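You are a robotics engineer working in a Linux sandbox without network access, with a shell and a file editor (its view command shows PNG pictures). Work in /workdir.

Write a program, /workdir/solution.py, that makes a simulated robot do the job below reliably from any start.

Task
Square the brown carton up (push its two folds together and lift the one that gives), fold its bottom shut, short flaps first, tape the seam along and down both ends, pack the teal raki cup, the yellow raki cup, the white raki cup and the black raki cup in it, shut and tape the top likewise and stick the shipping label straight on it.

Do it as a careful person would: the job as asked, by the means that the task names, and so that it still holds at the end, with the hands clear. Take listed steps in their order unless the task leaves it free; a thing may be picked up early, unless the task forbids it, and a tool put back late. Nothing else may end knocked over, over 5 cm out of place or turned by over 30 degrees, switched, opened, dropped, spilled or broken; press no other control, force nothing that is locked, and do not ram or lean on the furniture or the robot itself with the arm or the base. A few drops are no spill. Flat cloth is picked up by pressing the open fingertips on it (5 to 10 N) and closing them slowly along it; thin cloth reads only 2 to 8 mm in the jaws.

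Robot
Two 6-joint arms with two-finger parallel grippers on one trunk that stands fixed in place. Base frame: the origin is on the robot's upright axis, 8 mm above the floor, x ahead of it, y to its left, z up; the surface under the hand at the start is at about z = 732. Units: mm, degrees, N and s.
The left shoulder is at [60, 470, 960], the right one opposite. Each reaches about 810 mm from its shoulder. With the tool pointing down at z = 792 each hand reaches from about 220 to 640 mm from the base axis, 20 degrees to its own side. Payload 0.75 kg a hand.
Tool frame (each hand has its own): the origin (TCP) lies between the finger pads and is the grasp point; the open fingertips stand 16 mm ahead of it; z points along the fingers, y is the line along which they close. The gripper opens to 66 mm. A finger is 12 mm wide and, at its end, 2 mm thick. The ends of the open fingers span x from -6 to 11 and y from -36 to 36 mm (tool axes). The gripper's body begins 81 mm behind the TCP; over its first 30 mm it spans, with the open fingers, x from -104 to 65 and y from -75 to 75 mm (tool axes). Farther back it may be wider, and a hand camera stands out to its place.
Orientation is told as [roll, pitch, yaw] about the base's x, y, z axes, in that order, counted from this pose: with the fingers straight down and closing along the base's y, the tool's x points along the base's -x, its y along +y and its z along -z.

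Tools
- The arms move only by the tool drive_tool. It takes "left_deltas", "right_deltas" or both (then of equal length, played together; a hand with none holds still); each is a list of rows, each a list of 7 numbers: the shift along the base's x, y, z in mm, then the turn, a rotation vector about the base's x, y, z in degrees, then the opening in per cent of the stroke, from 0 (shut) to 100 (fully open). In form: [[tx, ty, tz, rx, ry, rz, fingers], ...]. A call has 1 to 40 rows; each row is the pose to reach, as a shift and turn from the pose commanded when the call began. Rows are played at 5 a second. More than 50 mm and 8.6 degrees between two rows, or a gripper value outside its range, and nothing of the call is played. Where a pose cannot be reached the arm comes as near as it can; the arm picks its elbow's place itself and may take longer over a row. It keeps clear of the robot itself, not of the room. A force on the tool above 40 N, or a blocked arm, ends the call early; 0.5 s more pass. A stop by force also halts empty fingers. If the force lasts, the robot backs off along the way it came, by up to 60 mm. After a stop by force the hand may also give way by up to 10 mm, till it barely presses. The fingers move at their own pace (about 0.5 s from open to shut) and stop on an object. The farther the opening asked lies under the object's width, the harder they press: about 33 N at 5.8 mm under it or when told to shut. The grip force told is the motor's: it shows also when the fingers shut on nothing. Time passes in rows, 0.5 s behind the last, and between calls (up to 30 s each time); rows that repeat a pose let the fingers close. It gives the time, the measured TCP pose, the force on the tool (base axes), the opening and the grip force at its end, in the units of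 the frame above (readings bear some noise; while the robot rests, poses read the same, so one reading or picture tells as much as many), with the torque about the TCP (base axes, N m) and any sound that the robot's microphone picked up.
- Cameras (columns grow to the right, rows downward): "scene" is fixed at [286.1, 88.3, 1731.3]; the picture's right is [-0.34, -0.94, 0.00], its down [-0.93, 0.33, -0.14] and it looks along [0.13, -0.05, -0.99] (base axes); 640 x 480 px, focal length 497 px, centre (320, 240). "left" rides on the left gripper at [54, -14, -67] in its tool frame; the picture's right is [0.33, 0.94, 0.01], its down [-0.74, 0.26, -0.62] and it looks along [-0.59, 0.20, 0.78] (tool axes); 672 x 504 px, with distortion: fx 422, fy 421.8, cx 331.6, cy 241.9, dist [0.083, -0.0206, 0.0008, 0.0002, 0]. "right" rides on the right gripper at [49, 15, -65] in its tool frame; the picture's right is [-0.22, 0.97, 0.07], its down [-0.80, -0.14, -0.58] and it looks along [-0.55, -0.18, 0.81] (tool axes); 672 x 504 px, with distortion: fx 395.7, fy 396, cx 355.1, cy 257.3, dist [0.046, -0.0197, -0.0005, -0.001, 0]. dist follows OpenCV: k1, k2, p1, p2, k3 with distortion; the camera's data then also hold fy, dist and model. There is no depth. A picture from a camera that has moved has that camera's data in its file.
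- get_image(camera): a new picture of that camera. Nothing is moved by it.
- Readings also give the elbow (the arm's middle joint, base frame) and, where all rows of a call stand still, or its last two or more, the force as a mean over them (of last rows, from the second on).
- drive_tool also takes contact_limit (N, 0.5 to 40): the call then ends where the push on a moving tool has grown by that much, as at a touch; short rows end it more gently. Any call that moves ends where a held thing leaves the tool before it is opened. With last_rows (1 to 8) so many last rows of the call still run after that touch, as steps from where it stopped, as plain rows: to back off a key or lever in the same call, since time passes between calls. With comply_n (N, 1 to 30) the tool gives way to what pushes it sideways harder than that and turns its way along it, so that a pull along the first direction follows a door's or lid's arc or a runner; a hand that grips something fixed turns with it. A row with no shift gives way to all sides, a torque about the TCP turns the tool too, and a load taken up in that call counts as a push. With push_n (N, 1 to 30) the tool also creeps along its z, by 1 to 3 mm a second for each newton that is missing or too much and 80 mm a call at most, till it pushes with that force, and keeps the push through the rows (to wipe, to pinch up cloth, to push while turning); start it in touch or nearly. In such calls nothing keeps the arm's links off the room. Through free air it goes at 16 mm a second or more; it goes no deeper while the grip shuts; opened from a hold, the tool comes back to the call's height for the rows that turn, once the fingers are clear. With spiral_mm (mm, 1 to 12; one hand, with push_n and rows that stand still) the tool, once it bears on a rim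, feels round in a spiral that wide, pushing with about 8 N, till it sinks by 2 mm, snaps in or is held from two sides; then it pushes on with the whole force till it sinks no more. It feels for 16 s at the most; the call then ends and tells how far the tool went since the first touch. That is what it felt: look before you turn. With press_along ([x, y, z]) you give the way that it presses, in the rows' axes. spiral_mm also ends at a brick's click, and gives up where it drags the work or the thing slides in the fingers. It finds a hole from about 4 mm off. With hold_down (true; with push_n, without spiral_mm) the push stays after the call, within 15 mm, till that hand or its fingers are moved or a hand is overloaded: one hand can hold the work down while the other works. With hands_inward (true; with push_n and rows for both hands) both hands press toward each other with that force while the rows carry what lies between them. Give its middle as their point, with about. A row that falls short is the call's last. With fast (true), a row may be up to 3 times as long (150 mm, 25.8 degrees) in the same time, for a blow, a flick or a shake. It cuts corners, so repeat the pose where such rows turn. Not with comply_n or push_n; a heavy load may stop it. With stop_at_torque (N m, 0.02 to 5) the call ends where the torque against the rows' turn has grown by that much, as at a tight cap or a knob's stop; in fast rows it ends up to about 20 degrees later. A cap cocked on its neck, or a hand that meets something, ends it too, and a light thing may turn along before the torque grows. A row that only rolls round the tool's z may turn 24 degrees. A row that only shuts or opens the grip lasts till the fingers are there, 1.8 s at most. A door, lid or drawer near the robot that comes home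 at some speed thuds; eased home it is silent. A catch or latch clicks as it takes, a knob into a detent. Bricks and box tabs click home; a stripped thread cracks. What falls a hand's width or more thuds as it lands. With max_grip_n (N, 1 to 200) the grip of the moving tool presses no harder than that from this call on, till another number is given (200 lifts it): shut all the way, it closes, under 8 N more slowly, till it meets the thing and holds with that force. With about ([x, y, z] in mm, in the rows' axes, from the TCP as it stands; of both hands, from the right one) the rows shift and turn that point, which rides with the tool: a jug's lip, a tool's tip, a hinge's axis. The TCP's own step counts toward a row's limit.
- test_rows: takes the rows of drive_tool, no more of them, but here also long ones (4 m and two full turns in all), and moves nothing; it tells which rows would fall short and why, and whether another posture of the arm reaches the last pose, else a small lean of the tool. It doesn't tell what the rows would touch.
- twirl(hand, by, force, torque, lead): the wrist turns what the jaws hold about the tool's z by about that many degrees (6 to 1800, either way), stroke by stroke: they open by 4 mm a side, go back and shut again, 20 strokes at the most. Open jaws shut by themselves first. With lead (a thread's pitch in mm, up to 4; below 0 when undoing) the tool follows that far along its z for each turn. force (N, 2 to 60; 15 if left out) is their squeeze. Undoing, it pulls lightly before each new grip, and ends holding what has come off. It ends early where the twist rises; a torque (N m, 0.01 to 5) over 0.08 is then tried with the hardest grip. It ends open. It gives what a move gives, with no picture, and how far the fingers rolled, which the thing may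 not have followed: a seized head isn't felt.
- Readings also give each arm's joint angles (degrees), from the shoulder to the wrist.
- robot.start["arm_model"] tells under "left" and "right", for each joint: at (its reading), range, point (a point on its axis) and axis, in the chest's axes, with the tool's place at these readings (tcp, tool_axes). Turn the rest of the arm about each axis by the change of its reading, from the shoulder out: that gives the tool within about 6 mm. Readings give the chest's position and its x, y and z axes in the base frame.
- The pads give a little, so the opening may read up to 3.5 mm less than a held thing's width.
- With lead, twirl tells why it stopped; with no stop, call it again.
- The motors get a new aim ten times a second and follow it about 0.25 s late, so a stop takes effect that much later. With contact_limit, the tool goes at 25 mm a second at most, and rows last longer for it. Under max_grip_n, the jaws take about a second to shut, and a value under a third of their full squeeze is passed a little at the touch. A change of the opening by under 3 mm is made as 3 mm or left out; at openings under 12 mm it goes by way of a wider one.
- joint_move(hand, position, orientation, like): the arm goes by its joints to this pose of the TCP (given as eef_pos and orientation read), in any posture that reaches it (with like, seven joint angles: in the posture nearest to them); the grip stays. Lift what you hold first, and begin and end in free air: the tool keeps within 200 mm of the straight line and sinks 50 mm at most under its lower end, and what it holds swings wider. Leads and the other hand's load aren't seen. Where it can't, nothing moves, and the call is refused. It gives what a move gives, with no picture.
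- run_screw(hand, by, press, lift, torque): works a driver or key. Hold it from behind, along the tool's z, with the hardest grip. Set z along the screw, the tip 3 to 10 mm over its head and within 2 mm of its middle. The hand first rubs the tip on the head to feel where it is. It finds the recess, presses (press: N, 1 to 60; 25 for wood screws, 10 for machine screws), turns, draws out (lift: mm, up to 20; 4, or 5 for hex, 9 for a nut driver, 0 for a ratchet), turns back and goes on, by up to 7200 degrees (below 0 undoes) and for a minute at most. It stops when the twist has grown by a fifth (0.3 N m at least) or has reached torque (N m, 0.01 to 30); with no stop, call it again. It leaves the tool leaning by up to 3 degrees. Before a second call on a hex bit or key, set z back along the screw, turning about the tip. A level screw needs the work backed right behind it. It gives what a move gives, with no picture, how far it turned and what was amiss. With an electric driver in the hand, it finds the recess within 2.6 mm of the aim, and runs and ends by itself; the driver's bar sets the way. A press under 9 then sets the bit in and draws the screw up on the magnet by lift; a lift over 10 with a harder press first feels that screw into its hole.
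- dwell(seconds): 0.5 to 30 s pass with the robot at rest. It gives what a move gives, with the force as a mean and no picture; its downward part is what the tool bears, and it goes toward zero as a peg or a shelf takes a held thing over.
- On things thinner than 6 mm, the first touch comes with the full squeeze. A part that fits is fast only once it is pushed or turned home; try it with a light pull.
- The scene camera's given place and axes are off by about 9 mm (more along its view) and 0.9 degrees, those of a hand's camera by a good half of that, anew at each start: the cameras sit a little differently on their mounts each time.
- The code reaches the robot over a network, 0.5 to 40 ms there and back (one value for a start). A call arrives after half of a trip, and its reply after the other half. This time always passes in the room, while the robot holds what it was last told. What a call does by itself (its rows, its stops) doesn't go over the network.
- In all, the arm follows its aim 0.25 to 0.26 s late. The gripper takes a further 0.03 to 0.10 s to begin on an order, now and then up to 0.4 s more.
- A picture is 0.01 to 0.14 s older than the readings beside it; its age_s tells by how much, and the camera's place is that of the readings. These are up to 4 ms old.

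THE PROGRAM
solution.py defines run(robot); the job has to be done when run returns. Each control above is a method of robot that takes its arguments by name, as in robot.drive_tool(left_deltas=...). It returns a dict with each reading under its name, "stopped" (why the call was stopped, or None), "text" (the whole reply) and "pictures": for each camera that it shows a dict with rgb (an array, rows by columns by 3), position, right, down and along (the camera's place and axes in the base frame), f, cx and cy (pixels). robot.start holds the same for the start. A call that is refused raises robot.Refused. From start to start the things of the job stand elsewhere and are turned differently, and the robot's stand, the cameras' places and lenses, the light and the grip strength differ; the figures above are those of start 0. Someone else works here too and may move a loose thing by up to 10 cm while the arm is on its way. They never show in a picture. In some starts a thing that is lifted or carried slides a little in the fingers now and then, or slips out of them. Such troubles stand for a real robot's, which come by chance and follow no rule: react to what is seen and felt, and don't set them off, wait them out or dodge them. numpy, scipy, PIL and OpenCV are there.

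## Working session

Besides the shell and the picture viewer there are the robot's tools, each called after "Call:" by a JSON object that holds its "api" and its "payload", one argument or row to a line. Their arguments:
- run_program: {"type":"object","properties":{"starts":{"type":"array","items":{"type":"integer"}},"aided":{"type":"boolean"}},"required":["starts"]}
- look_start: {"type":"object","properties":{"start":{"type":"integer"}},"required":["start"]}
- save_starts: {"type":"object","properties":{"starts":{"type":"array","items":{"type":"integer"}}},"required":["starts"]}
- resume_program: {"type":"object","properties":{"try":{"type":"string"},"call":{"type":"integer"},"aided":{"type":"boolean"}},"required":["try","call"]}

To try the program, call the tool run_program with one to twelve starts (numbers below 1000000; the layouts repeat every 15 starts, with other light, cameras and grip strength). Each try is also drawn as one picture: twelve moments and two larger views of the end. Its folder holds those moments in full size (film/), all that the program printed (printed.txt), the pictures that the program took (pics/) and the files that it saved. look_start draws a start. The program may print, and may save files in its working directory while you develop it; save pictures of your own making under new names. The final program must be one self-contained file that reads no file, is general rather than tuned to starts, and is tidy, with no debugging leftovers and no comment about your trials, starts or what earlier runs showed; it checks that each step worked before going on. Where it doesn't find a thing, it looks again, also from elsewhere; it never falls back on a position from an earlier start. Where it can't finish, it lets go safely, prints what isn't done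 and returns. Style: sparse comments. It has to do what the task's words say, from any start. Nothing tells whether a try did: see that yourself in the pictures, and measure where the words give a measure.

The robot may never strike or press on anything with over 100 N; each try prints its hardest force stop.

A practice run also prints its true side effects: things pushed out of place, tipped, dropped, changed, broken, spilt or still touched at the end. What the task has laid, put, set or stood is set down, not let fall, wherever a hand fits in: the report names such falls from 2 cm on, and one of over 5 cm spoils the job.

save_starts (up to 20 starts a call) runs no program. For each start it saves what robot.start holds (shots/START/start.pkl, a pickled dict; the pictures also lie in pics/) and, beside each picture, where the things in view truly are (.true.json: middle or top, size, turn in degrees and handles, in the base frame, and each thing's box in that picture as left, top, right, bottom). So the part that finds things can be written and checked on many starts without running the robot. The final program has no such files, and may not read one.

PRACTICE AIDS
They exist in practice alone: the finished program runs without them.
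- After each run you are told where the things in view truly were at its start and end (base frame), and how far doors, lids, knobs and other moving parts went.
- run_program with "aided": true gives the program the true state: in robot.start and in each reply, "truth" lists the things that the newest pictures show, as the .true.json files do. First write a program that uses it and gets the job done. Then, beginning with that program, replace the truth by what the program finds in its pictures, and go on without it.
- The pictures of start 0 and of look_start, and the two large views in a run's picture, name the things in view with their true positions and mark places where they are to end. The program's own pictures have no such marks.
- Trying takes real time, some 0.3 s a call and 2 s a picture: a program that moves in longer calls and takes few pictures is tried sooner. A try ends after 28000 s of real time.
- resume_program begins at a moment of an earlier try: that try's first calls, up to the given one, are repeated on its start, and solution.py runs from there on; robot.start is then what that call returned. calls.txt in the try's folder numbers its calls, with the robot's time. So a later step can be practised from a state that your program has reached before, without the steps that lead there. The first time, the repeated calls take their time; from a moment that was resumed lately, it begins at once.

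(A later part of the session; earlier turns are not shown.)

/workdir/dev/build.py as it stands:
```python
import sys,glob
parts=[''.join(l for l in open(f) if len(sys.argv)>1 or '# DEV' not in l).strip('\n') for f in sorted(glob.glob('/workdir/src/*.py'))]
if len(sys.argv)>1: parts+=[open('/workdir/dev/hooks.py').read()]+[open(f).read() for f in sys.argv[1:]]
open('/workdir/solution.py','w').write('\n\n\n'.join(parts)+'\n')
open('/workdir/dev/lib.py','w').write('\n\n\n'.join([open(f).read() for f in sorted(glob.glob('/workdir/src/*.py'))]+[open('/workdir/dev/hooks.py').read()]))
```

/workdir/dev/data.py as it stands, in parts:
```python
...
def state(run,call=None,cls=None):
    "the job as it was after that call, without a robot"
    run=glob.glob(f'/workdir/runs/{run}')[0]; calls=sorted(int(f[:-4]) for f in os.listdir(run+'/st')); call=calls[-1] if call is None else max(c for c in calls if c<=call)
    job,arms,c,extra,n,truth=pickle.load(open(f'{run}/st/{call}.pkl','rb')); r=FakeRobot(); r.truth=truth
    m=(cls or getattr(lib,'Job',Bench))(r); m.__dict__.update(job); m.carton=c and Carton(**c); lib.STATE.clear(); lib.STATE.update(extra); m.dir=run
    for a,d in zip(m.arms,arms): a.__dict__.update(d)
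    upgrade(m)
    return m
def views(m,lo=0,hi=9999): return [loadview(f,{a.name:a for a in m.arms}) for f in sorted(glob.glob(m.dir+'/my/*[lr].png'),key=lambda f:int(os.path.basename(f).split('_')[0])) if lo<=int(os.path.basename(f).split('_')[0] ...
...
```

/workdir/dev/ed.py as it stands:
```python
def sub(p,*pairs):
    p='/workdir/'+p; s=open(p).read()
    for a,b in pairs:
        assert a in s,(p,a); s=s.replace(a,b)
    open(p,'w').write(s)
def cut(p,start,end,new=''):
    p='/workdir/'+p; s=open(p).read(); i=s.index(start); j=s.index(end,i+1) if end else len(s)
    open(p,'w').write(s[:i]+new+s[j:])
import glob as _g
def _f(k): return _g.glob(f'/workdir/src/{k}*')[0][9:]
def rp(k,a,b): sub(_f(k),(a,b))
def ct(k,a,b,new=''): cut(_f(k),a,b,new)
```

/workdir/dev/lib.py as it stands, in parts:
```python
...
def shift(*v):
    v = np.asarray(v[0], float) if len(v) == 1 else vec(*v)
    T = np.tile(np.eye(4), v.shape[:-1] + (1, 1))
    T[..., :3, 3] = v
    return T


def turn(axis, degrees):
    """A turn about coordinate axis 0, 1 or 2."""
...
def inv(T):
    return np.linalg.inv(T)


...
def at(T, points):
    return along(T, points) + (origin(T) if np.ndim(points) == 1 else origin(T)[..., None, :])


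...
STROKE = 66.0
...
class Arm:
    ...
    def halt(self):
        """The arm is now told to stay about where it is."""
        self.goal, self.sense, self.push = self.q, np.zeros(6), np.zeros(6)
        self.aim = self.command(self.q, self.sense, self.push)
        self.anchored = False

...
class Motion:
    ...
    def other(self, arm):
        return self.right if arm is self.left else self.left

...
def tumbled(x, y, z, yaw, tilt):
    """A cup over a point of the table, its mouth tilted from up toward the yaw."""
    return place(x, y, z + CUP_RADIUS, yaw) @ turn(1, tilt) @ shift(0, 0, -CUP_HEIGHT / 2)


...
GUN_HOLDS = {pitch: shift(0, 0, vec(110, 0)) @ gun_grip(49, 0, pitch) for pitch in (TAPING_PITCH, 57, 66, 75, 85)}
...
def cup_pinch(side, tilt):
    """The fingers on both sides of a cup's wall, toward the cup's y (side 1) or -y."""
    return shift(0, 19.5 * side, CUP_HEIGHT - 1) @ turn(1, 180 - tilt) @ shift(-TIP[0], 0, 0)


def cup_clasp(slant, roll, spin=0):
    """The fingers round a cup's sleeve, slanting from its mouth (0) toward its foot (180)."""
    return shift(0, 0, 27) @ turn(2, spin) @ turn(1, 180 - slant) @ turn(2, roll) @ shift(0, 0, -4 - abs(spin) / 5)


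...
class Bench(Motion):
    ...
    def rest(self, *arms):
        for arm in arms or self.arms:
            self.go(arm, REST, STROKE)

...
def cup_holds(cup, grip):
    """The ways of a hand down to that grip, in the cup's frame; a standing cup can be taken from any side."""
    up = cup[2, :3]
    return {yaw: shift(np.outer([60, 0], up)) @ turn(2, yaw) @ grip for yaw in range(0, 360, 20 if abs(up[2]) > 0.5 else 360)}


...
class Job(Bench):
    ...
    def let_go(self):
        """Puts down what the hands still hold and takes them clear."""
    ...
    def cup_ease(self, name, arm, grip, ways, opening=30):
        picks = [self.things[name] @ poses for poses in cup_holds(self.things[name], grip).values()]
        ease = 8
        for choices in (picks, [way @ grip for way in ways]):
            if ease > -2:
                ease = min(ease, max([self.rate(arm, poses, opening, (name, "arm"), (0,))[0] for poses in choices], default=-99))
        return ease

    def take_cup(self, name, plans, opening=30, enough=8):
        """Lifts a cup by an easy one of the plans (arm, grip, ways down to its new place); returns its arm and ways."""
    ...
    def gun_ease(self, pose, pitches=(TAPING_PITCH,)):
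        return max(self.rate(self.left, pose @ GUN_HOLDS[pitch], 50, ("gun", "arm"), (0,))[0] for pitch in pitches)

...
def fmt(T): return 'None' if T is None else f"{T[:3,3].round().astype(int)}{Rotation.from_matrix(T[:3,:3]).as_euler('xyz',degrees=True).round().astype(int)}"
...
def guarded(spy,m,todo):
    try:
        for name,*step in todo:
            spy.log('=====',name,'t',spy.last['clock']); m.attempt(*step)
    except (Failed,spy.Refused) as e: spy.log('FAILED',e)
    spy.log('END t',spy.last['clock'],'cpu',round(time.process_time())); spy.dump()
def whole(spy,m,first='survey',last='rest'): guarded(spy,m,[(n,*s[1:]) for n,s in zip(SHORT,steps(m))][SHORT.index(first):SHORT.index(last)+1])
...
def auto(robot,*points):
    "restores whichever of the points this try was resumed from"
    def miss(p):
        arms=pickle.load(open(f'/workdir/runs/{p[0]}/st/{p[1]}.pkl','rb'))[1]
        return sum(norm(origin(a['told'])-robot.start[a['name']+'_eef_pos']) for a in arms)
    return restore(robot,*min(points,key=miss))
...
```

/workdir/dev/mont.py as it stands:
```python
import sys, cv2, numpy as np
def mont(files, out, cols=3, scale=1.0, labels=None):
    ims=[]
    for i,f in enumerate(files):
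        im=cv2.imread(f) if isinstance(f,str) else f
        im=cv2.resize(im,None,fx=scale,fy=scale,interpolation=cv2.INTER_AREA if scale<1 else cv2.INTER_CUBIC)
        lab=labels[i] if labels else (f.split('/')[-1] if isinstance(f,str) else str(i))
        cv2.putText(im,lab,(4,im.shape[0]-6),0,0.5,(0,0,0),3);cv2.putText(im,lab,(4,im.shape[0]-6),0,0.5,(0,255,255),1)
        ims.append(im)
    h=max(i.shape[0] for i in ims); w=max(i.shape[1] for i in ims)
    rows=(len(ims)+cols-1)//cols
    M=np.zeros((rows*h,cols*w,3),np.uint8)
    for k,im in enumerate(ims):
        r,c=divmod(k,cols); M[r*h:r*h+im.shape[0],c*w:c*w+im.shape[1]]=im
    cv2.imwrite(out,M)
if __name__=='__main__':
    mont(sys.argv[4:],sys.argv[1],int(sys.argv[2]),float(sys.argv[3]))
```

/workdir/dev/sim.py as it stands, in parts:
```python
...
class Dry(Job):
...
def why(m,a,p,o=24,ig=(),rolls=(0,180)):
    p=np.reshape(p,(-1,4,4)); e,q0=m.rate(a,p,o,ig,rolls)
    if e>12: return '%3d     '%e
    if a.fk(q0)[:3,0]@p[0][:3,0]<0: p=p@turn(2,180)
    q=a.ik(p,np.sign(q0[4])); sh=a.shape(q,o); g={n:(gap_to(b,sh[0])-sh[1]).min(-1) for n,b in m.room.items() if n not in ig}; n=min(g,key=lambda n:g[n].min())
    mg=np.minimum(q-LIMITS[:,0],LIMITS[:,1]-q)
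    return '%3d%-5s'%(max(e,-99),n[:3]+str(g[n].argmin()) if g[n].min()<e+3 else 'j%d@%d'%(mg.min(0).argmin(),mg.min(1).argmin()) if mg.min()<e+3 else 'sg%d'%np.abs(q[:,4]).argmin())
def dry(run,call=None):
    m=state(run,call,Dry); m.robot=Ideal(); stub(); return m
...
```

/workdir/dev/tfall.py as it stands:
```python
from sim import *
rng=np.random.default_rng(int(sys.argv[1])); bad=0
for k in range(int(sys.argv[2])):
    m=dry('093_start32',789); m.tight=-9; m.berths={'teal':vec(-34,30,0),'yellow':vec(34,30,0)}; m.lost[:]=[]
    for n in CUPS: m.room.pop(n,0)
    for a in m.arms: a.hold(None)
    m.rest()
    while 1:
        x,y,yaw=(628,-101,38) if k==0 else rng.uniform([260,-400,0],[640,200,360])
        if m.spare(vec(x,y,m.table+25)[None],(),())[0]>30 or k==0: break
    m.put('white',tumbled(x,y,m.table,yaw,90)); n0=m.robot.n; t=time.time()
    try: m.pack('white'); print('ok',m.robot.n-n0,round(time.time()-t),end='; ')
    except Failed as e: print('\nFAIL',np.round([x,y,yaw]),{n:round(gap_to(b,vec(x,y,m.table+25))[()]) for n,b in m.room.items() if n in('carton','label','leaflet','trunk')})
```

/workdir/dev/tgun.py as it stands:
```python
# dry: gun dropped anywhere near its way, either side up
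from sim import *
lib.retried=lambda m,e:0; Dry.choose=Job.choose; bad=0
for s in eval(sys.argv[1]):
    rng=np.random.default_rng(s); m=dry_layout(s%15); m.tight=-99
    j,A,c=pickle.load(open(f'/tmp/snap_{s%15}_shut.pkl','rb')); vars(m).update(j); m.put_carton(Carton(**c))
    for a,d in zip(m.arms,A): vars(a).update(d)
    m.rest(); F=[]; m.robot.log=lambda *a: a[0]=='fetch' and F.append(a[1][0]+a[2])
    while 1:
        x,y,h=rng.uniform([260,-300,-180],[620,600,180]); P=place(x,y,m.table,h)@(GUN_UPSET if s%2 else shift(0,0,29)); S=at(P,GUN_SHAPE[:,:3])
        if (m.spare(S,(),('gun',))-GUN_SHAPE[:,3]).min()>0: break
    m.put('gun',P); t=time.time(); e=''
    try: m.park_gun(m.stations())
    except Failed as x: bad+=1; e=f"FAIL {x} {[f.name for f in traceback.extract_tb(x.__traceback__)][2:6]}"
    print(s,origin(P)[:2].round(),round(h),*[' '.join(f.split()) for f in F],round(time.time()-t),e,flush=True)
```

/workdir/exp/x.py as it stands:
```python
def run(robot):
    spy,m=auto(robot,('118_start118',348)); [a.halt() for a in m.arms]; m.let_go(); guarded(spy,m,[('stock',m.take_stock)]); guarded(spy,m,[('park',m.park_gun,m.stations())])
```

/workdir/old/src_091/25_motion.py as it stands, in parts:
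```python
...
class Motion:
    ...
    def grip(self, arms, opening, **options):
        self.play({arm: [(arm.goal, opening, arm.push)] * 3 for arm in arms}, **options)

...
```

```bash
cd /workdir && python - <<'E'
import sys; sys.path.insert(0,'dev')
from ed import *
rp('80','''50, ("gun", "arm"), (0,))[0] for pitch in pitches)''','''50, ON_GUN, (0,))[0] for pitch in pitches)''')
rp('80','''ON_CARTON = ("carton", "table", "arm")''','''ON_CARTON, ON_GUN = ("carton", "table", "arm"), ("gun", "table", "arm")''')
rp('80','''        here, loose = self.things["gun"], ("gun", "table", "arm")
        if self.gun_ease(here, GUN_HOLDS) >= 0:''','''        here = self.things["gun"]
        if here[2, 2] > 0 and self.gun_ease(here, GUN_HOLDS) >= 0:''')
rp('80','here @ way, 40, loose)','here @ way, 40, ON_GUN)')
E
python dev/build.py exp/x.py; cd dev;  (python tgun.py 'range(25)' > /tmp/g1.txt &  python tgun.py 'range(25,50)' > /tmp/g2.txt; wait); cat /tmp/g1.txt /tmp/g2.txt | grep -c . ; grep FAIL /tmp/g1.txt /tmp/g2.txt | cut -c1-200; cat /tmp/g1.txt /tmp/g2.txt | grep -v FAIL | awk '{printf "%s ", $NF}'
```

```text
50
/tmp/g1.txt:4 [578.  44.] 86 0 FAIL the left hand has no room to work ['fetch_gun', 'approach', 'come', 'reach']
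/tmp/g1.txt:13 [615. -42.] 113 0 FAIL the right hand has no room to work ['fetch_gun', 'approach', 'come', 'reach']
/tmp/g1.txt:21 [ 503. -123.] 62 0 FAIL the right hand has no room to work ['fetch_gun', 'approach', 'come', 'reach']
/tmp/g1.txt:23 [496. 188.] 126 0 FAIL the left hand has no room to work ['fetch_gun', 'approach', 'come', 'reach']
/tmp/g2.txt:26 [606. 168.] -107 0 FAIL the left hand has no room to work ['fetch_gun', 'approach', 'come', 'reach']
/tmp/g2.txt:29 [574. 108.] -71 0 FAIL the left hand has no room to work ['fetch_gun', 'approach', 'come', 'reach']
0 2 0 2 2 1 1 0 2 0 1 0 0 1 0 2 0 1 0 0 0 1 2 0 0 1 0 2 0 2 0 2 0 1 0 1 0 3 0 1 0 2 0 2 
```

Call:
{"api": "resume_program", "payload": {
  "try": "118_start118",
  "call": 348,
  "aided": true
}}

```text
start 118: the program ran to its end; ended at 1071 s after 120 calls; force stops 0; side effects: none; picture: runs/122_start118/film.png
truly, at the start (base frame, mm): brown carton middle [476.0, 282.0, 746.0], turned -79.0 degrees; teal raki cup middle [432.0, -302.0, 770.0], turned 134.0 degrees; brown carton inside top [437.0, 274.0, 818.0], turned -79.0 degrees; yellow raki cup middle [517.0, 2.0, 770.0], turned -104.0 degrees; white raki cup middle [355.0, -33.0, 770.0], turned -45.0 degrees; black raki cup middle [342.0, 139.0, 770.0], turned 177.0 degrees; shipping label middle [603.0, -181.0, 820.0], turned -103.0 degrees; brown carton left bottom flap middle [395.0, 291.0, 752.0], turned to 0.0 degrees (shut 90.0, open 0.0); brown carton front bottom flap middle [396.0, 266.0, 746.0], turned to -0.0 degrees (shut 90.0, open 0.0); brown carton left wall middle [471.0, 306.0, 752.0], turned to 2.0 degrees (shut 90.0, open 0.0); brown carton back bottom flap middle [423.0, 129.0, 755.0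], turned to 0.0 degrees (shut 90.0, open 0.0); brown carton right bottom flap middle [432.0, 105.0, 749.0], turned to -0.0 degrees (shut 90.0, open 0.0); brown carton back wall middle [503.0, 145.0, 755.0], turned to 178.0 degrees (shut 90.0, open 0.0); brown carton left top flap middle [547.0, 322.0, 752.0], turned to 0.0 degrees (shut 90.0, open 0.0); brown carton front top flap middle [555.0, 298.0, 746.0], turned to -0.0 degrees (shut 90.0, open 0.0); brown carton back top flap middle [583.0, 160.0, 755.0], turned to 0.0 degrees (shut 90.0, open 0.0)
truly, at the end (base frame, mm): brown carton middle [354.0, 164.0, 861.0], turned -129.0 degrees; teal raki cup middle [432.0, -302.0, 770.0], turned 134.0 degrees; brown carton inside top [409.0, 118.0, 900.0], turned -129.0 degrees; yellow raki cup middle [556.0, -118.0, 768.0], turned -68.0 degrees; white raki cup middle [421.0, -205.0, 767.0], turned -53.0 degrees; black raki cup middle [422.0, 601.0, 770.0], turned -141.0 degrees; shipping label middle [603.0, -181.0, 820.0], turned -103.0 degrees; brown carton back bottom flap middle [444.0, 89.0, 930.0], turned to 48.2 degrees (shut 90.0, open 0.0); brown carton front bottom flap middle [374.0, 147.0, 930.0], turned to 48.2 degrees (shut 90.0, open 0.0); brown carton right bottom flap middle [370.0, 71.0, 905.0], turned to 86.5 degrees (shut 90.0, open 0.0); brown carton left bottom flap middle [448.0, 165.0, 905.0], turned to 86.5 degrees (shut 90.0, open 0.0); brown carton right wall middle [348.0, 43.0, 861.0], turned to 89.9 degrees (shut 90.0, open 0.0); brown carton left wall middle [471.0, 193.0, 861.0], turned to 89.9 degrees (shut 90.0, open 0.0); brown carton back wall middle [465.0, 72.0, 861.0], turned to 90.1 degrees (shut 90.0, open 0.0); red tape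 gun middle [544.0, 377.0, 773.0], turned -28.0 degrees; brown carton right top flap middle [348.0, 43.0, 783.0], turned to 0.0 degrees (shut 90.0, open 0.0)
truly, parts that move: brown carton left bottom flap turns from 90 (shut) to 0 (open) degrees: 0 at the start, 0 to 86.5 on the way, 86.5 at the end; brown carton front bottom flap turns from 90 (shut) to 0 (open) degrees: -0 at the start, -0 to 48.2 on the way, 48.2 at the end; brown carton left wall turns from 90 (shut) to 0 (open) degrees: 2 at the start, 2 to 89.9 on the way, 89.9 at the end; brown carton back bottom flap turns from 90 (shut) to 0 (open) degrees: 0 at the start, 0 to 48.2 on the way, 48.2 at the end; brown carton right bottom flap turns from 90 (shut) to 0 (open) degrees: -0 at the start, -0 to 86.5 on the way, 86.5 at the end; brown carton back wall turns from 90 (shut) to 0 (open) degrees: 178 at the start, 90.1 to 178 on the way, 90.1 at the end; brown carton left top flap turns from 90 (shut) to 0 (open) degrees: 0 at the start, 0 to 0.4 on the way, 0.4 at the end; brown carton front top flap turns from 90 (shut) to 0 (open) degrees: -0 at the start, -0.1 to -0 on the way, -0.1 at the end
```

```bash
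cd /workdir; cut -c1-230 runs/122_start118/out.txt | tail -12
```

```text
#424 fetch right [ 493 -202  765][180  -4 120]
#426 grasp tape gun right 22.0
#428 hangs (array([-5., -1., 49.]), array([ 14.,  16., 140.]), 102) 22.0 [ 0.  1. -3.]
#433 offered (array([-11.,   2.,  55.]), array([  7.,  18., 147.]), 101) 22.0 [ 2.  2. -3.]
#435 grasp tape gun left 21.8
#438 taken (array([-33.,  -1., -17.]), array([ 54., -17.,  16.]), 100) 21.8 [-1.  1. -0.]
#440 >> stopped in row 9 (left hand): the arm was blocked; the commanded pose is now the measured one
#440 RETRY stopped in row 9 (left hand): the arm was blocked; the commanded pose is now the measured one ['park_gun1806', 'fetch_gun1835', 'lay_gun1892', 'reach503', 'go490', 'play427']
#443 >> stopped in row 6 (left hand): the arm was blocked; the commanded pose is now the measured one
#452 laid 0 [-1.2 -1.   0.2]
#468 carton [408 117 862][   0    0 -129] 90 [48. 87. 48. 87.] 0.93 off[-0.2 -0.4 -0.1 -0.1 -0.1  0.7] true 90 [48.2 86.5 48.2 86.5]
#468 END t 1071.2 cpu 31
```

View /workdir/runs/122_start118/film.png

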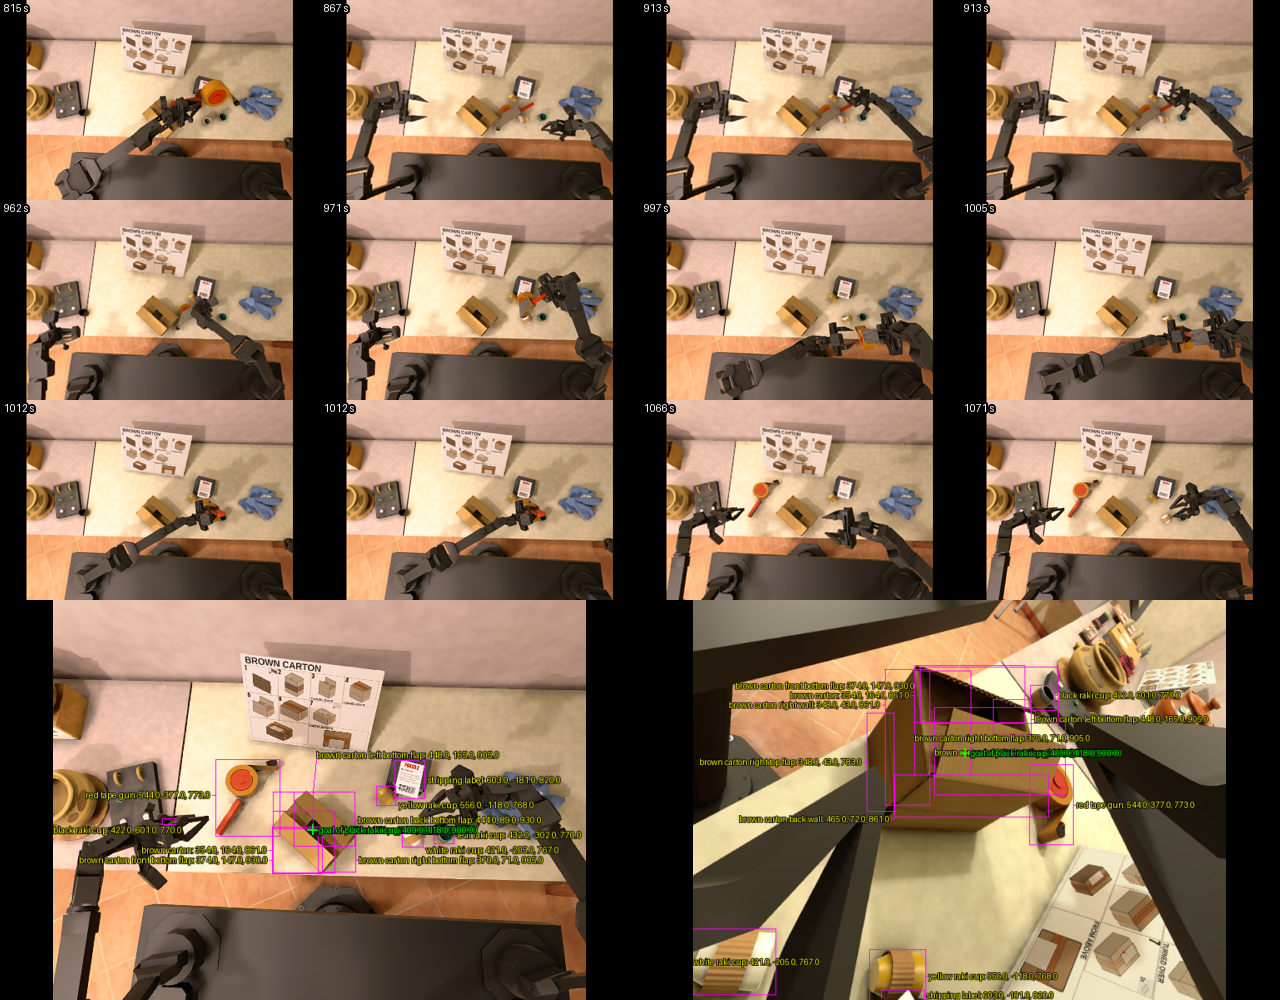

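```bash
cd /workdir && cat > exp/x.py <<'E'
def run(robot):
    spy,m=auto(robot,('118_start118',348)); [a.halt() for a in m.arms]; m.let_go(); guarded(spy,m,[('stock',m.take_stock)]); whole(spy,m,'tape','black')
E
python dev/build.py exp/x.py; cd dev;  cat > /tmp/t1.py <<'E'
from sim import *
for n in (438,439,440,441,442,443):
    m=state('122_start118',n); a=m.left; print(n,a.q.round(),a.goal.round(),fmt(a.pose))
m=dry('122_start118',468); m.robot.loud=False; whole(m.robot,m,'tape','black')
E
PYTHONPATH=.:$PYTHONPATH python /tmp/t1.py; sed -n '440p;443p' ../runs/122_start118/calls.txt | cut -c1-900
```

```text
438 [  67.   50.   49. -100.  -15.   96.] [ 67.  50.  49. -99. -15.  96.] [ 321 -241 1023][180  79  99]
439 [  67.   50.   49. -100.  -15.   96.] [ 67.  50.  49. -99. -15.  96.] [ 321 -241 1023][180  79  99]
440 [ 58.  50.  52. -94. -14.  72.] [ 58.  50.  52. -94. -14.  72.] [ 429 -187 1004][125  69  53]
441 [ 58.  50.  52. -94. -14.  72.] [ 58.  50.  52. -94. -14.  72.] [ 429 -187 1004][125  69  53]
442 [ 58.  50.  52. -94. -14.  73.] [ 58.  50.  52. -94. -14.  72.] [ 426 -188 1004][126  69  53]
443 [ 57.  48.  65. -74. -15.  51.] [ 57.  48.  65. -74. -15.  51.] [ 421 -157  940][138  65  64]
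  NO right {0: ' -2lab1 '}
   96 RETRY the right hand has no room to work ['pack1780', 'right_cup1699', 'take_cup1731', 'approach1449', 'come1446', 'reach504', 'choose29', 'choose398']
  NO right {0: ' -2lab1 '}
   103 RETRY the right hand has no room to work ['pack1780', 'right_cup1699', 'take_cup1731', 'approach1449', 'come1446', 'reach504', 'choose29', 'choose398']
  NO right {0: ' -2lab1 '}
   110 RETRY the right hand has no room to work ['pack1780', 'right_cup1699', 'take_cup1731', 'approach1449', 'come1446', 'reach504', 'choose29', 'choose398']
  NO right {0: ' -2lab1 '}
   117 RETRY the right hand has no room to work ['pack1780', 'right_cup1699', 'take_cup1731', 'approach1449', 'come1446', 'reach504', 'choose29', 'choose398']
  NO right {0: ' -2lab1 '}
   124 RETRY the right hand has no room to work ['pack1780', 'right_cup1699', 'take_cup1731', 'approach1449', 'come1446', 'reach504', 'choose29', 'choose398']
  NO right {0: ' -2lab1 '}
   131 RETRY the right hand has no room to work ['pack1780', 'right_cup1699', 'take_cup1731', 'approach1449', 'come1446', 'reach504', 'choose29', 'choose398']
   133 FAILED the right hand has no room to work
440 1012.0 s drive_tool
443 1014.5 s drive_tool
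```

```bash
cd /workdir && python - <<'E'
import sys; sys.path.insert(0,'dev')
from ed import *
rp('60','''CUP_RIGHTING = [''','''def cup_opening(grip):
    return 30 if abs(grip[1, 3]) > 15 else STROKE


CUP_RIGHTING = [''')
rp('80','self.take_cup(name, plans, STROKE, 3)','self.take_cup(name, plans, 3)')
rp('80','''            yield arm, cup_clasp(slant, roll, spin), ways
''','''            yield arm, cup_clasp(slant, roll, spin), ways
        for tilt, side, roll in itertools.product((45, 35) if lies else (), (1, -1), (0, 180)):
            yield arm, cup_pinch(side, tilt) @ turn(2, roll), ways
''')
rp('80','def cup_ease(self, name, arm, grip, ways, opening=30):','def cup_ease(self, name, arm, grip, ways):')
rp('80','''        ease = 8
''','''        ease, opening = 8, cup_opening(grip)
''')
rp('80','def take_cup(self, name, plans, opening=30, enough=8):','def take_cup(self, name, plans, enough=8):')
rp('80','self.cup_ease(name, *plan, opening)','self.cup_ease(name, *plan)')
rp('80','''        self.rest(self.other(arm))
        yaw =''','''        opening = cup_opening(grip)
        self.rest(self.other(arm))
        yaw =''')
E
python dev/build.py exp/x.py; cd dev;  cat > /tmp/t1.py <<'E'
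from sim import *
m=dry('122_start118',468); m.robot.loud=False
T=Job.take_cup
def tc(m,n,*a):
    r=T(m,n,*a); print(n,r[0].name,fmt(m.things[n]),'grip',fmt(r[0].grip)); return r
Dry.take_cup=tc
whole(m.robot,m,'tape','black')
E
PYTHONPATH=.:$PYTHONPATH python /tmp/t1.py 2>&1 | grep -v Gimbal | head -30 & python tfall.py 1 14; wait; grep -n "FEEDER_BOXES =\|CUP_BOXES =\|CUP_HEIGHT.*=" ../src/*
```

```text
teal right [ 431 -304  745][0 0 0] grip [  1 -20  49][180  15 180]
  NO right {0: ' -2lab1 '}
   96 RETRY the right hand has no room to work ['pack1787', 'right_cup1703', 'tc5', 'take_cup1738', 'approach1453', 'come1450', 'reach504', 'choose29', 'choose398']
  NO right {0: ' -2lab1 '}
   103 RETRY the right hand has no room to work ['pack1787', 'right_cup1703', 'tc5', 'take_cup1738', 'approach1453', 'come1450', 'reach504', 'choose29', 'choose398']
  NO right {0: ' -2lab1 '}
   110 RETRY the right hand has no room to work ['pack1787', 'right_cup1703', 'tc5', 'take_cup1738', 'approach1453', 'come1450', 'reach504', 'choose29', 'choose398']
  NO right {0: ' -2lab1 '}
   117 RETRY the right hand has no room to work ['pack1787', 'right_cup1703', 'tc5', 'take_cup1738', 'approach1453', 'come1450', 'reach504', 'choose29', 'choose398']
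  NO right {0: ' -2lab1 '}
   124 RETRY the right hand has no room to work ['pack1787', 'right_cup1703', 'tc5', 'take_cup1738', 'approach1453', 'come1450', 'reach504', 'choose29', 'choose398']
  NO right {0: ' -2lab1 '}
   131 RETRY the right hand has no room to work ['pack1787', 'right_cup1703', 'tc5', 'take_cup1738', 'approach1453', 'come1450', 'reach504', 'choose29', 'choose398']
   133 FAILED the right hand has no room to work
  NO right {0: ' -4lab1 '}

FAIL [ 628 -101   38] {'trunk': 429, 'leaflet': 124, 'carton': 216, 'label': 89}
ok 47 4; ok 36 2; ok 35 2; ok 23 2; ok 23 1; ok 22 1; ok 36 3; ok 24 1; ok 23 1; ok 49 4; ok 22 1; ok 35 3; ok 36 2; ../src/50_things.py:6:CUP_HEIGHT, CUP_RADIUS = 50.0, 24.0
../src/50_things.py:7:CUP_BOXES = [([-21, -21, 0], [21, 21, 52])]
../src/50_things.py:25:FEEDER_BOXES = [([-35, -60, -75], [86, 60, 1]), ([-57, -38, -3], [57, 38, 1])]
../src/50_things.py:219:        if cup_name(colour_at(views, at(foot, ring(0, 0, CUP_HEIGHT, 19.8)))) == name:/workdir/dev/lib.py:1454: UserWarning: Gimbal lock detected. Setting third angle to zero since it is not possible to uniquely determine all angles.
  if self.spot(name, [self.picture(arm)], self.around(name), 12):
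/workdir/dev/lib.py:1440: UserWarning: Gimbal lock detected. Setting third angle to zero since it is not possible to uniquely determine all angles.
  if self.spot(name, views, self.around(name)) or self.spot_fallen(name, views):
```

```bash
cd /workdir/dev;  cat > /tmp/t1.py <<'E'
from sim import *
m=dry('122_start118',468); m.robot.loud=False; m.room.pop('carton'); m.room.pop('teal')
print(fmt(m.things['label']),fmt(m.things['yellow']))
for P in (m.things['yellow'],tumbled(628,-101,m.table,38,90)):
  for spin in (0,11,-11,22,-22,33,-33):
    print('%4d'%spin,*[why(m,m.right,P@cup_holds(P,cup_clasp(s,0,spin))[0],STROKE,('yellow','arm'),(0,180)) for s in (45,55,70,90,110,125,135,145)])
E
PYTHONPATH=.:$PYTHONPATH python /tmp/t1.py 2>&1 | grep -v Gimbal | head -30
```

```text
[ 603 -181  820][  0   0 -13] [ 536 -134  769][-39  90   0]
   0 -12whi1  -10lab1   -8j1@1   -7lab1   -2lab1   -4lab1   -4lab1   -4lab1 
  11 -12whi1  -10lab1   -8lab1   -7lab1   -8lab1   -6lab1   -4lab1   -4lab1 
 -11 -12whi1  -10lab1   -8lab1   -7lab1   -4lab1   -5lab1   -4lab1   -4lab1 
  22 -13j4@0  -11lab1   -9lab1   -8lab1   -9lab1   -7lab1   -7lab1   -4lab1 
 -22 -12whi1  -11j1@1   -9j1@1   -8lab1   -4lab1   -3lab1   -4lab1   -4lab1 
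  33 -14j4@0  -12lab1  -10lab1   -9lab1  -10lab1  -10lab1   -8lab1   -5lab1 
 -33 -13whi1  -12j1@1  -10j1@1   -9lab1   -3lab1   -3lab1   -3lab1   -3lab1 
   0 -11lab1  -10lab1   -8lab1   -7lab1   -8lab1  -11lab1  -13lab1  -14lab1 
  11 -12lab1  -10lab1   -8lab1   -7lab1   -8lab1  -13lab1  -15lab1  -14lab1 
 -11 -11lab1  -10lab1   -8lab1   -7lab1   -8lab1   -8lab1  -10lab1   -3lab1 
  22 -13lab1  -10lab1   -9lab1   -8lab1   -9lab1  -14lab1  -14lab1  -15lab1 
 -22 -12lab1  -10lab1   -9lab1   -8lab1   -9lab1   -6lab1   -8lab1  -10lab1 
  33 -14lab1  -11lab1  -10lab1   -9lab1  -10lab1  -15lab1  -15lab1  -15lab1 
 -33 -13lab1  -11lab1  -10lab1   -9lab1  -10lab1   -4lab1   -6lab1   -8lab1 
```

```bash
cd /workdir && python - <<'E'
import sys; sys.path.insert(0,'dev')
from ed import *
rp('80','''        for tilt, side, roll in itertools.product((45, 35) if lies else (), (1, -1), (0, 180)):
            yield arm, cup_pinch(side, tilt) @ turn(2, roll), ways
''','''        for spin, roll in itertools.product((0, 22, -22, 40, -40) if lies else (), (90, -90)):
            yield arm, shift(0, 0, -2) @ cup_clasp(90, roll, spin), ways
''')
E
python dev/build.py exp/x.py; cd dev;  cat > /tmp/t1.py <<'E'
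from sim import *
m=dry('122_start118',468); m.robot.loud=False
T=Job.take_cup
def tc(m,n,*a):
    r=T(m,n,*a); print(n,r[0].name,fmt(m.things[n]),'grip',fmt(r[0].grip)); return r
Dry.take_cup=tc
whole(m.robot,m,'tape','black')
E
PYTHONPATH=.:$PYTHONPATH python -W ignore /tmp/t1.py 2>&1 | head -12 & python -W ignore tfall.py 1 14; wait
```

```text
teal right [ 431 -304  745][0 0 0] grip [  1 -20  49][180  15 180]
  NO right {0: ' -2lab1 '}
   96 RETRY the right hand has no room to work ['pack1787', 'right_cup1703', 'tc5', 'take_cup1738', 'approach1453', 'come1450', 'reach504', 'choose29', 'choose398']
  NO right {0: ' -2lab1 '}
   103 RETRY the right hand has no room to work ['pack1787', 'right_cup1703', 'tc5', 'take_cup1738', 'approach1453', 'come1450', 'reach504', 'choose29', 'choose398']
  NO right {0: ' -2lab1 '}
   110 RETRY the right hand has no room to work ['pack1787', 'right_cup1703', 'tc5', 'take_cup1738', 'approach1453', 'come1450', 'reach504', 'choose29', 'choose398']
  NO right {0: ' -2lab1 '}
   117 RETRY the right hand has no room to work ['pack1787', 'right_cup1703', 'tc5', 'take_cup1738', 'approach1453', 'come1450', 'reach504', 'choose29', 'choose398']
  NO right {0: ' -2lab1 '}
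   124 RETRY the right hand has no room to work ['pack1787', 'right_cup1703', 'tc5', 'take_cup1738', 'approach1453', 'come1450', 'reach504', 'choose29', 'choose398']
  NO right {0: ' -2lab1 '}
  NO right {0: ' -4lab1 '}

FAIL [ 628 -101   38] {'trunk': 429, 'leaflet': 124, 'carton': 216, 'label': 89}
ok 47 4; ok 36 2; ok 35 2; ok 23 2; ok 23 1; ok 22 1; ok 36 3; ok 24 1; ok 23 1; ok 49 4; ok 22 1; ok 35 2; ok 36 2; 
```

```bash
cd /workdir/dev;  cat > /tmp/t1.py <<'E'
from sim import *
m=dry('122_start118',468); m.robot.loud=False; m.room.pop('carton'); m.room.pop('teal')
for P in (m.things['yellow'],tumbled(628,-101,m.table,38,90)):
  print(at(inv(m.things['label'])@P,25*Z))
  for spin in (0,22,-22,40,-40):
    print('%4d'%spin,*[why(m,m.right,P@cup_holds(P,cup_clasp(s,90,spin))[0],STROKE,('yellow','arm'),(0,180)) for s in (75,90,105)])
# the feeder as the cameras see it
v=views('122_start118')
E
PYTHONPATH=.:$PYTHONPATH python -W ignore /tmp/t1.py 2>&1 | head -30; grep -n "^def " data.py
```

```text
[-60.2  50.9 -51. ]
   0  -8lab1   -7j1@1   -1lab1 
  22  -8lab1   -8lab1   -5lab1 
 -22  -8j1@1   -8j1@1    7tab1 
  40 -11lab1  -11lab1   -8lab1 
 -40 -11j1@1  -11j1@1    8tab1 
[  6.3  83.8 -51. ]
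   0  -8lab1   -7lab1   -8lab1 
  22  -8lab1   -8lab1   -8lab1 
 -22  -8lab1   -8lab1   -8lab1 
  40 -11lab1  -10lab1  -11lab1 
 -40 -11lab1  -10lab1  -11lab1 
Traceback (most recent call last):
  File "/tmp/t1.py", line 8, in <module>
    v=views('122_start118')
  File "/workdir/dev/data.py", line 24, in views
    def views(m,lo=0,hi=9999): return [loadview(f,{a.name:a for a in m.arms}) for f in sorted(glob.glob(m.dir+'/my/*[lr].png'),key=lambda f:int(os.path.basename(f).split('_')[0])) if lo<=int(os.path.basename(f).split('_')[0])<=hi]
                                                                                                        ^^^^^
AttributeError: 'str' object has no attribute 'dir'
5:def data(s):
11:def truez(T): return truth_box(T)[0][2,3]
12:def show(ims,cols,scale=1.,names=None,to='a'): mont(ims,f'/workdir/view/{to}.png',cols,scale,names or [str(k) for k in range(len(ims))])
16:def state(run,call=None,cls=None):
24:def views(m,lo=0,hi=9999): return [loadview(f,{a.name:a for a in m.arms}) for f in sorted(glob.glob(m.dir+'/my/*[lr].png'),key=lambda f:int(os.path.basename(f).split('_')[0])) if lo<=int(os.path.basename(f).split('_')[0])<=hi]
25:def unwrap(m,V,s=2.6):
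31:def tapes(pat):
38:def crop_brown(im,size=190):
43:def plain_tapes(pat):
```

```bash
cd /workdir && python - <<'E'
import sys; sys.path.insert(0,'dev')
from ed import *
rp('80','''        for spin, roll in itertools.product((0, 22, -22, 40, -40) if lies else (), (90, -90)):
            yield arm, shift(0, 0, -2) @ cup_clasp(90, roll, spin), ways
''','''        for spin, slant, roll in itertools.product((0, 22, -22, 40, -40), (105, 90) if lies else (), (90, -90)):
            yield arm, shift(0, 0, -2) @ cup_clasp(slant, roll, spin), ways
''')
rp('60','''"""The fingers round a cup's sleeve, slanting from its mouth (0) toward its foot (180)."""''','''"""The fingers round a cup, slanting from its mouth (0) toward its foot (180); rolled by 90, on its two ends."""''')
E
python dev/build.py exp/x.py; cd dev;  cat > /tmp/t1.py <<'E'
from sim import *
m=dry('122_start118',468); m.robot.loud=False
T=Job.take_cup
def tc(m,n,*a):
    r=T(m,n,*a); print(n,r[0].name,fmt(m.things[n]),'grip',fmt(r[0].grip)); return r
Dry.take_cup=tc
whole(m.robot,m,'tape','black')
E
PYTHONPATH=.:$PYTHONPATH python -W ignore /tmp/t1.py 2>&1 | head -22
```

```text
teal right [ 431 -304  745][0 0 0] grip [  1 -20  49][180  15 180]
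yellow right [ 536 -134  769][-39  90   0] grip [-8  3 23][75  0 68]
yellow right [ 545 -280  771][-180   90    0] grip [-3  0 30][180  43 180]
yellow right [ 540 -300  746][0 0 0] grip [ 1 20 49][180  15 180]
white right [ 422 -208  769][-100   90    0] grip [-4  0 27][180 -90   0]
white right [ 445 -220  771][-180   90    0] grip [-3  0 30][180  43 180]
white right [ 440 -220  746][0 0 0] grip [ 1 20 49][180  15 180]
black left [420 600 746][0 0 0] grip [  1 -20  49][180  15 180]
```

Call:
{"api": "resume_program", "payload": {
  "try": "118_start118",
  "call": 348,
  "aided": true
}}

```text
start 118: the program ran to its end; ended at 1229 s after 203 calls; force stops 0; side effects: none; picture: runs/123_start118/film.png
truly, at the start (base frame, mm): brown carton middle [476.0, 282.0, 746.0], turned -79.0 degrees; teal raki cup middle [432.0, -302.0, 770.0], turned 134.0 degrees; brown carton inside top [437.0, 274.0, 818.0], turned -79.0 degrees; yellow raki cup middle [517.0, 2.0, 770.0], turned -104.0 degrees; white raki cup middle [355.0, -33.0, 770.0], turned -45.0 degrees; black raki cup middle [342.0, 139.0, 770.0], turned 177.0 degrees; shipping label middle [603.0, -181.0, 820.0], turned -103.0 degrees; brown carton left bottom flap middle [395.0, 291.0, 752.0], turned to 0.0 degrees (shut 90.0, open 0.0); brown carton front bottom flap middle [396.0, 266.0, 746.0], turned to -0.0 degrees (shut 90.0, open 0.0); brown carton left wall middle [471.0, 306.0, 752.0], turned to 2.0 degrees (shut 90.0, open 0.0); brown carton back bottom flap middle [423.0, 129.0, 755.0], turned to 0.0 degrees (shut 90.0, open 0.0); brown carton right bottom flap middle [432.0, 105.0, 749.0], turned to -0.0 degrees (shut 90.0, open 0.0); brown carton back wall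 middle [503.0, 145.0, 755.0], turned to 178.0 degrees (shut 90.0, open 0.0); brown carton left top flap middle [547.0, 322.0, 752.0], turned to 0.0 degrees (shut 90.0, open 0.0); brown carton front top flap middle [555.0, 298.0, 746.0], turned to -0.0 degrees (shut 90.0, open 0.0); brown carton back top flap middle [583.0, 160.0, 755.0], turned to 0.0 degrees (shut 90.0, open 0.0)
truly, at the end (base frame, mm): brown carton middle [321.0, 134.0, 861.0], turned -128.0 degrees; teal raki cup middle [432.0, -302.0, 770.0], turned 134.0 degrees; brown carton inside top [378.0, 90.0, 900.0], turned -128.0 degrees; yellow raki cup middle [556.0, -118.0, 767.0], turned -68.0 degrees; white raki cup middle [417.0, -182.0, 767.0], turned 10.0 degrees; black raki cup middle [422.0, 601.0, 770.0], turned -141.0 degrees; shipping label middle [603.0, -181.0, 820.0], turned -103.0 degrees; clay rosette middle [448.0, 676.0, 774.0], turned -74.0 degrees; blue t-shirt middle [554.0, -578.0, 771.0], its own corners (two of the hem, then the upper outer ends) [[500.0, -602.0, 750.0], [524.0, -555.0, 746.0], [564.0, -612.0, 745.0], [550.0, -432.0, 751.0]], the middle of its top edge [593.0, -539.0, 746.0], 20% lying open; clay rosette middle [426.0, 749.0, 774.0], turned -74.0 degrees; clay leaf middle [522.0, 698.0, 775.0], turned -74.0 degrees; brown carton front bottom flap middle [342.0, 118.0, 930.0], turned to 47.9 degrees (shut 90.0, open 0.0); brown carton left bottom flap middle [416.0, 138.0, 905.0], turned to 86.5 degrees (shut 90.0, open 0.0); brown carton left wall middle [438.0, 165.0, 861.0], turned to 89.9 degrees (shut 90.0, open 0.0); slate slab middle [511.0, 734.0, 758.0], turned -74.0 degrees; clay leaf middle [500.0, 771.0, 775.0], turned -74.0 degrees
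truly, parts that move: brown carton left bottom flap turns from 90 (shut) to 0 (open) degrees: 0 at the start, 0 to 88.6 on the way, 86.5 at the end; brown carton front bottom flap turns from 90 (shut) to 0 (open) degrees: -0 at the start, -0 to 76 on the way, 47.9 at the end; brown carton left wall turns from 90 (shut) to 0 (open) degrees: 2 at the start, 2 to 89.9 on the way, 89.9 at the end; brown carton back bottom flap turns from 90 (shut) to 0 (open) degrees: 0 at the start, 0 to 49.3 on the way, 47.5 at the end; brown carton right bottom flap turns from 90 (shut) to 0 (open) degrees: -0 at the start, -0 to 88.8 on the way, 86.5 at the end; brown carton back wall turns from 90 (shut) to 0 (open) degrees: 178 at the start, 89.8 to 178 on the way, 90.1 at the end; brown carton left top flap turns from 90 (shut) to 0 (open) degrees: 0 at the start, 0 to 0.4 on the way, 0.4 at the end; brown carton front top flap turns from 90 (shut) to 0 (open) degrees: -0 at the start, -0.1 to 1.5 on the way, 1.5 at the end
```

```bash
cd /workdir && sed -n '11,$p' runs/123_start118/out.txt | cut -c1-200
```

```text
#409 ===== tape t 917.8
#415 close in 0.96
#417 grasp carton's flap left 2.5
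#419 down wall  90   ?  90 bot LRFB  87  88  58  48 top   ?   0   ?  -0 [339 118 862][ -90    0 -135] L e[8 4 4] F[-2  4  4] w2
#435 carton [377  87 862][   0    0 -128] 90 [48. 87. 48. 87.] 0.93 off[ 0.6 -1.1 -0.  -0.1 -0.1  0.6] true 90 [47.9 86.5 47.5 86.5]
#442 spot gun 1 [ 685 -274  774][  0   0 166] 0.0 [ 147.4 -104.2    1.5   27.9]
#450 spot gun 2 [ 515 -197  765][180  -4 138] 0.58 [-22.5 -26.6  -7.5   6.3]
#450 RETRY the right hand has no room to work ['tape2250', 'present_gun2220', 'park_gun1813', 'fetch_gun1829', 'approach1444', 'come1441', 'reach502', 'choose396']
#468 carton [377  87 862][   0    0 -128] 90 [48. 87. 48. 87.] 0.93 off[ 0.4 -1.4 -0.1 -0.1 -0.1  0.9] true 90 [47.9 86.5 47.5 86.5]
#470 RETRY the right hand has no room to work ['tape2250', 'present_gun2220', 'park_gun1813', 'fetch_gun1829', 'approach1444', 'come1441', 'reach502', 'choose396']
#488 carton [377  87 862][   0    0 -128] 90 [48. 87. 48. 87.] 0.93 off[ 0.6 -1.2 -0.1 -0.1 -0.1  0.8] true 90 [47.9 86.5 47.5 86.5]
#490 RETRY the right hand has no room to work ['tape2250', 'present_gun2220', 'park_gun1813', 'fetch_gun1829', 'approach1444', 'come1441', 'reach502', 'choose396']
#507 carton [377  87 862][   0    0 -128] 90 [48. 87. 48. 87.] 0.93 off[ 0.2 -1.2 -0.1 -0.1 -0.1  0.6] true 90 [47.9 86.5 47.5 86.5]
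#509 RETRY the right hand has no room to work ['tape2250', 'present_gun2220', 'park_gun1813', 'fetch_gun1829', 'approach1444', 'come1441', 'reach502', 'choose396']
#527 carton [377  87 862][   0    0 -128] 90 [48. 87. 48. 87.] 0.93 off[ 0.5 -1.4 -0.1 -0.1 -0.1  0.6] true 90 [47.9 86.5 47.5 86.5]
#529 RETRY the right hand has no room to work ['tape2250', 'present_gun2220', 'park_gun1813', 'fetch_gun1829', 'approach1444', 'come1441', 'reach502', 'choose396']
#546 carton [377  87 862][   0    0 -128] 90 [48. 87. 48. 87.] 0.93 off[ 0.7 -1.3 -0.1 -0.1 -0.1  0.8] true 90 [47.9 86.5 47.5 86.5]
#548 RETRY the right hand has no room to work ['tape2250', 'present_gun2220', 'park_gun1813', 'fetch_gun1829', 'approach1444', 'come1441', 'reach502', 'choose396']
#551 FAILED the right hand has no room to work
#551 END t 1229.0 cpu 36
```

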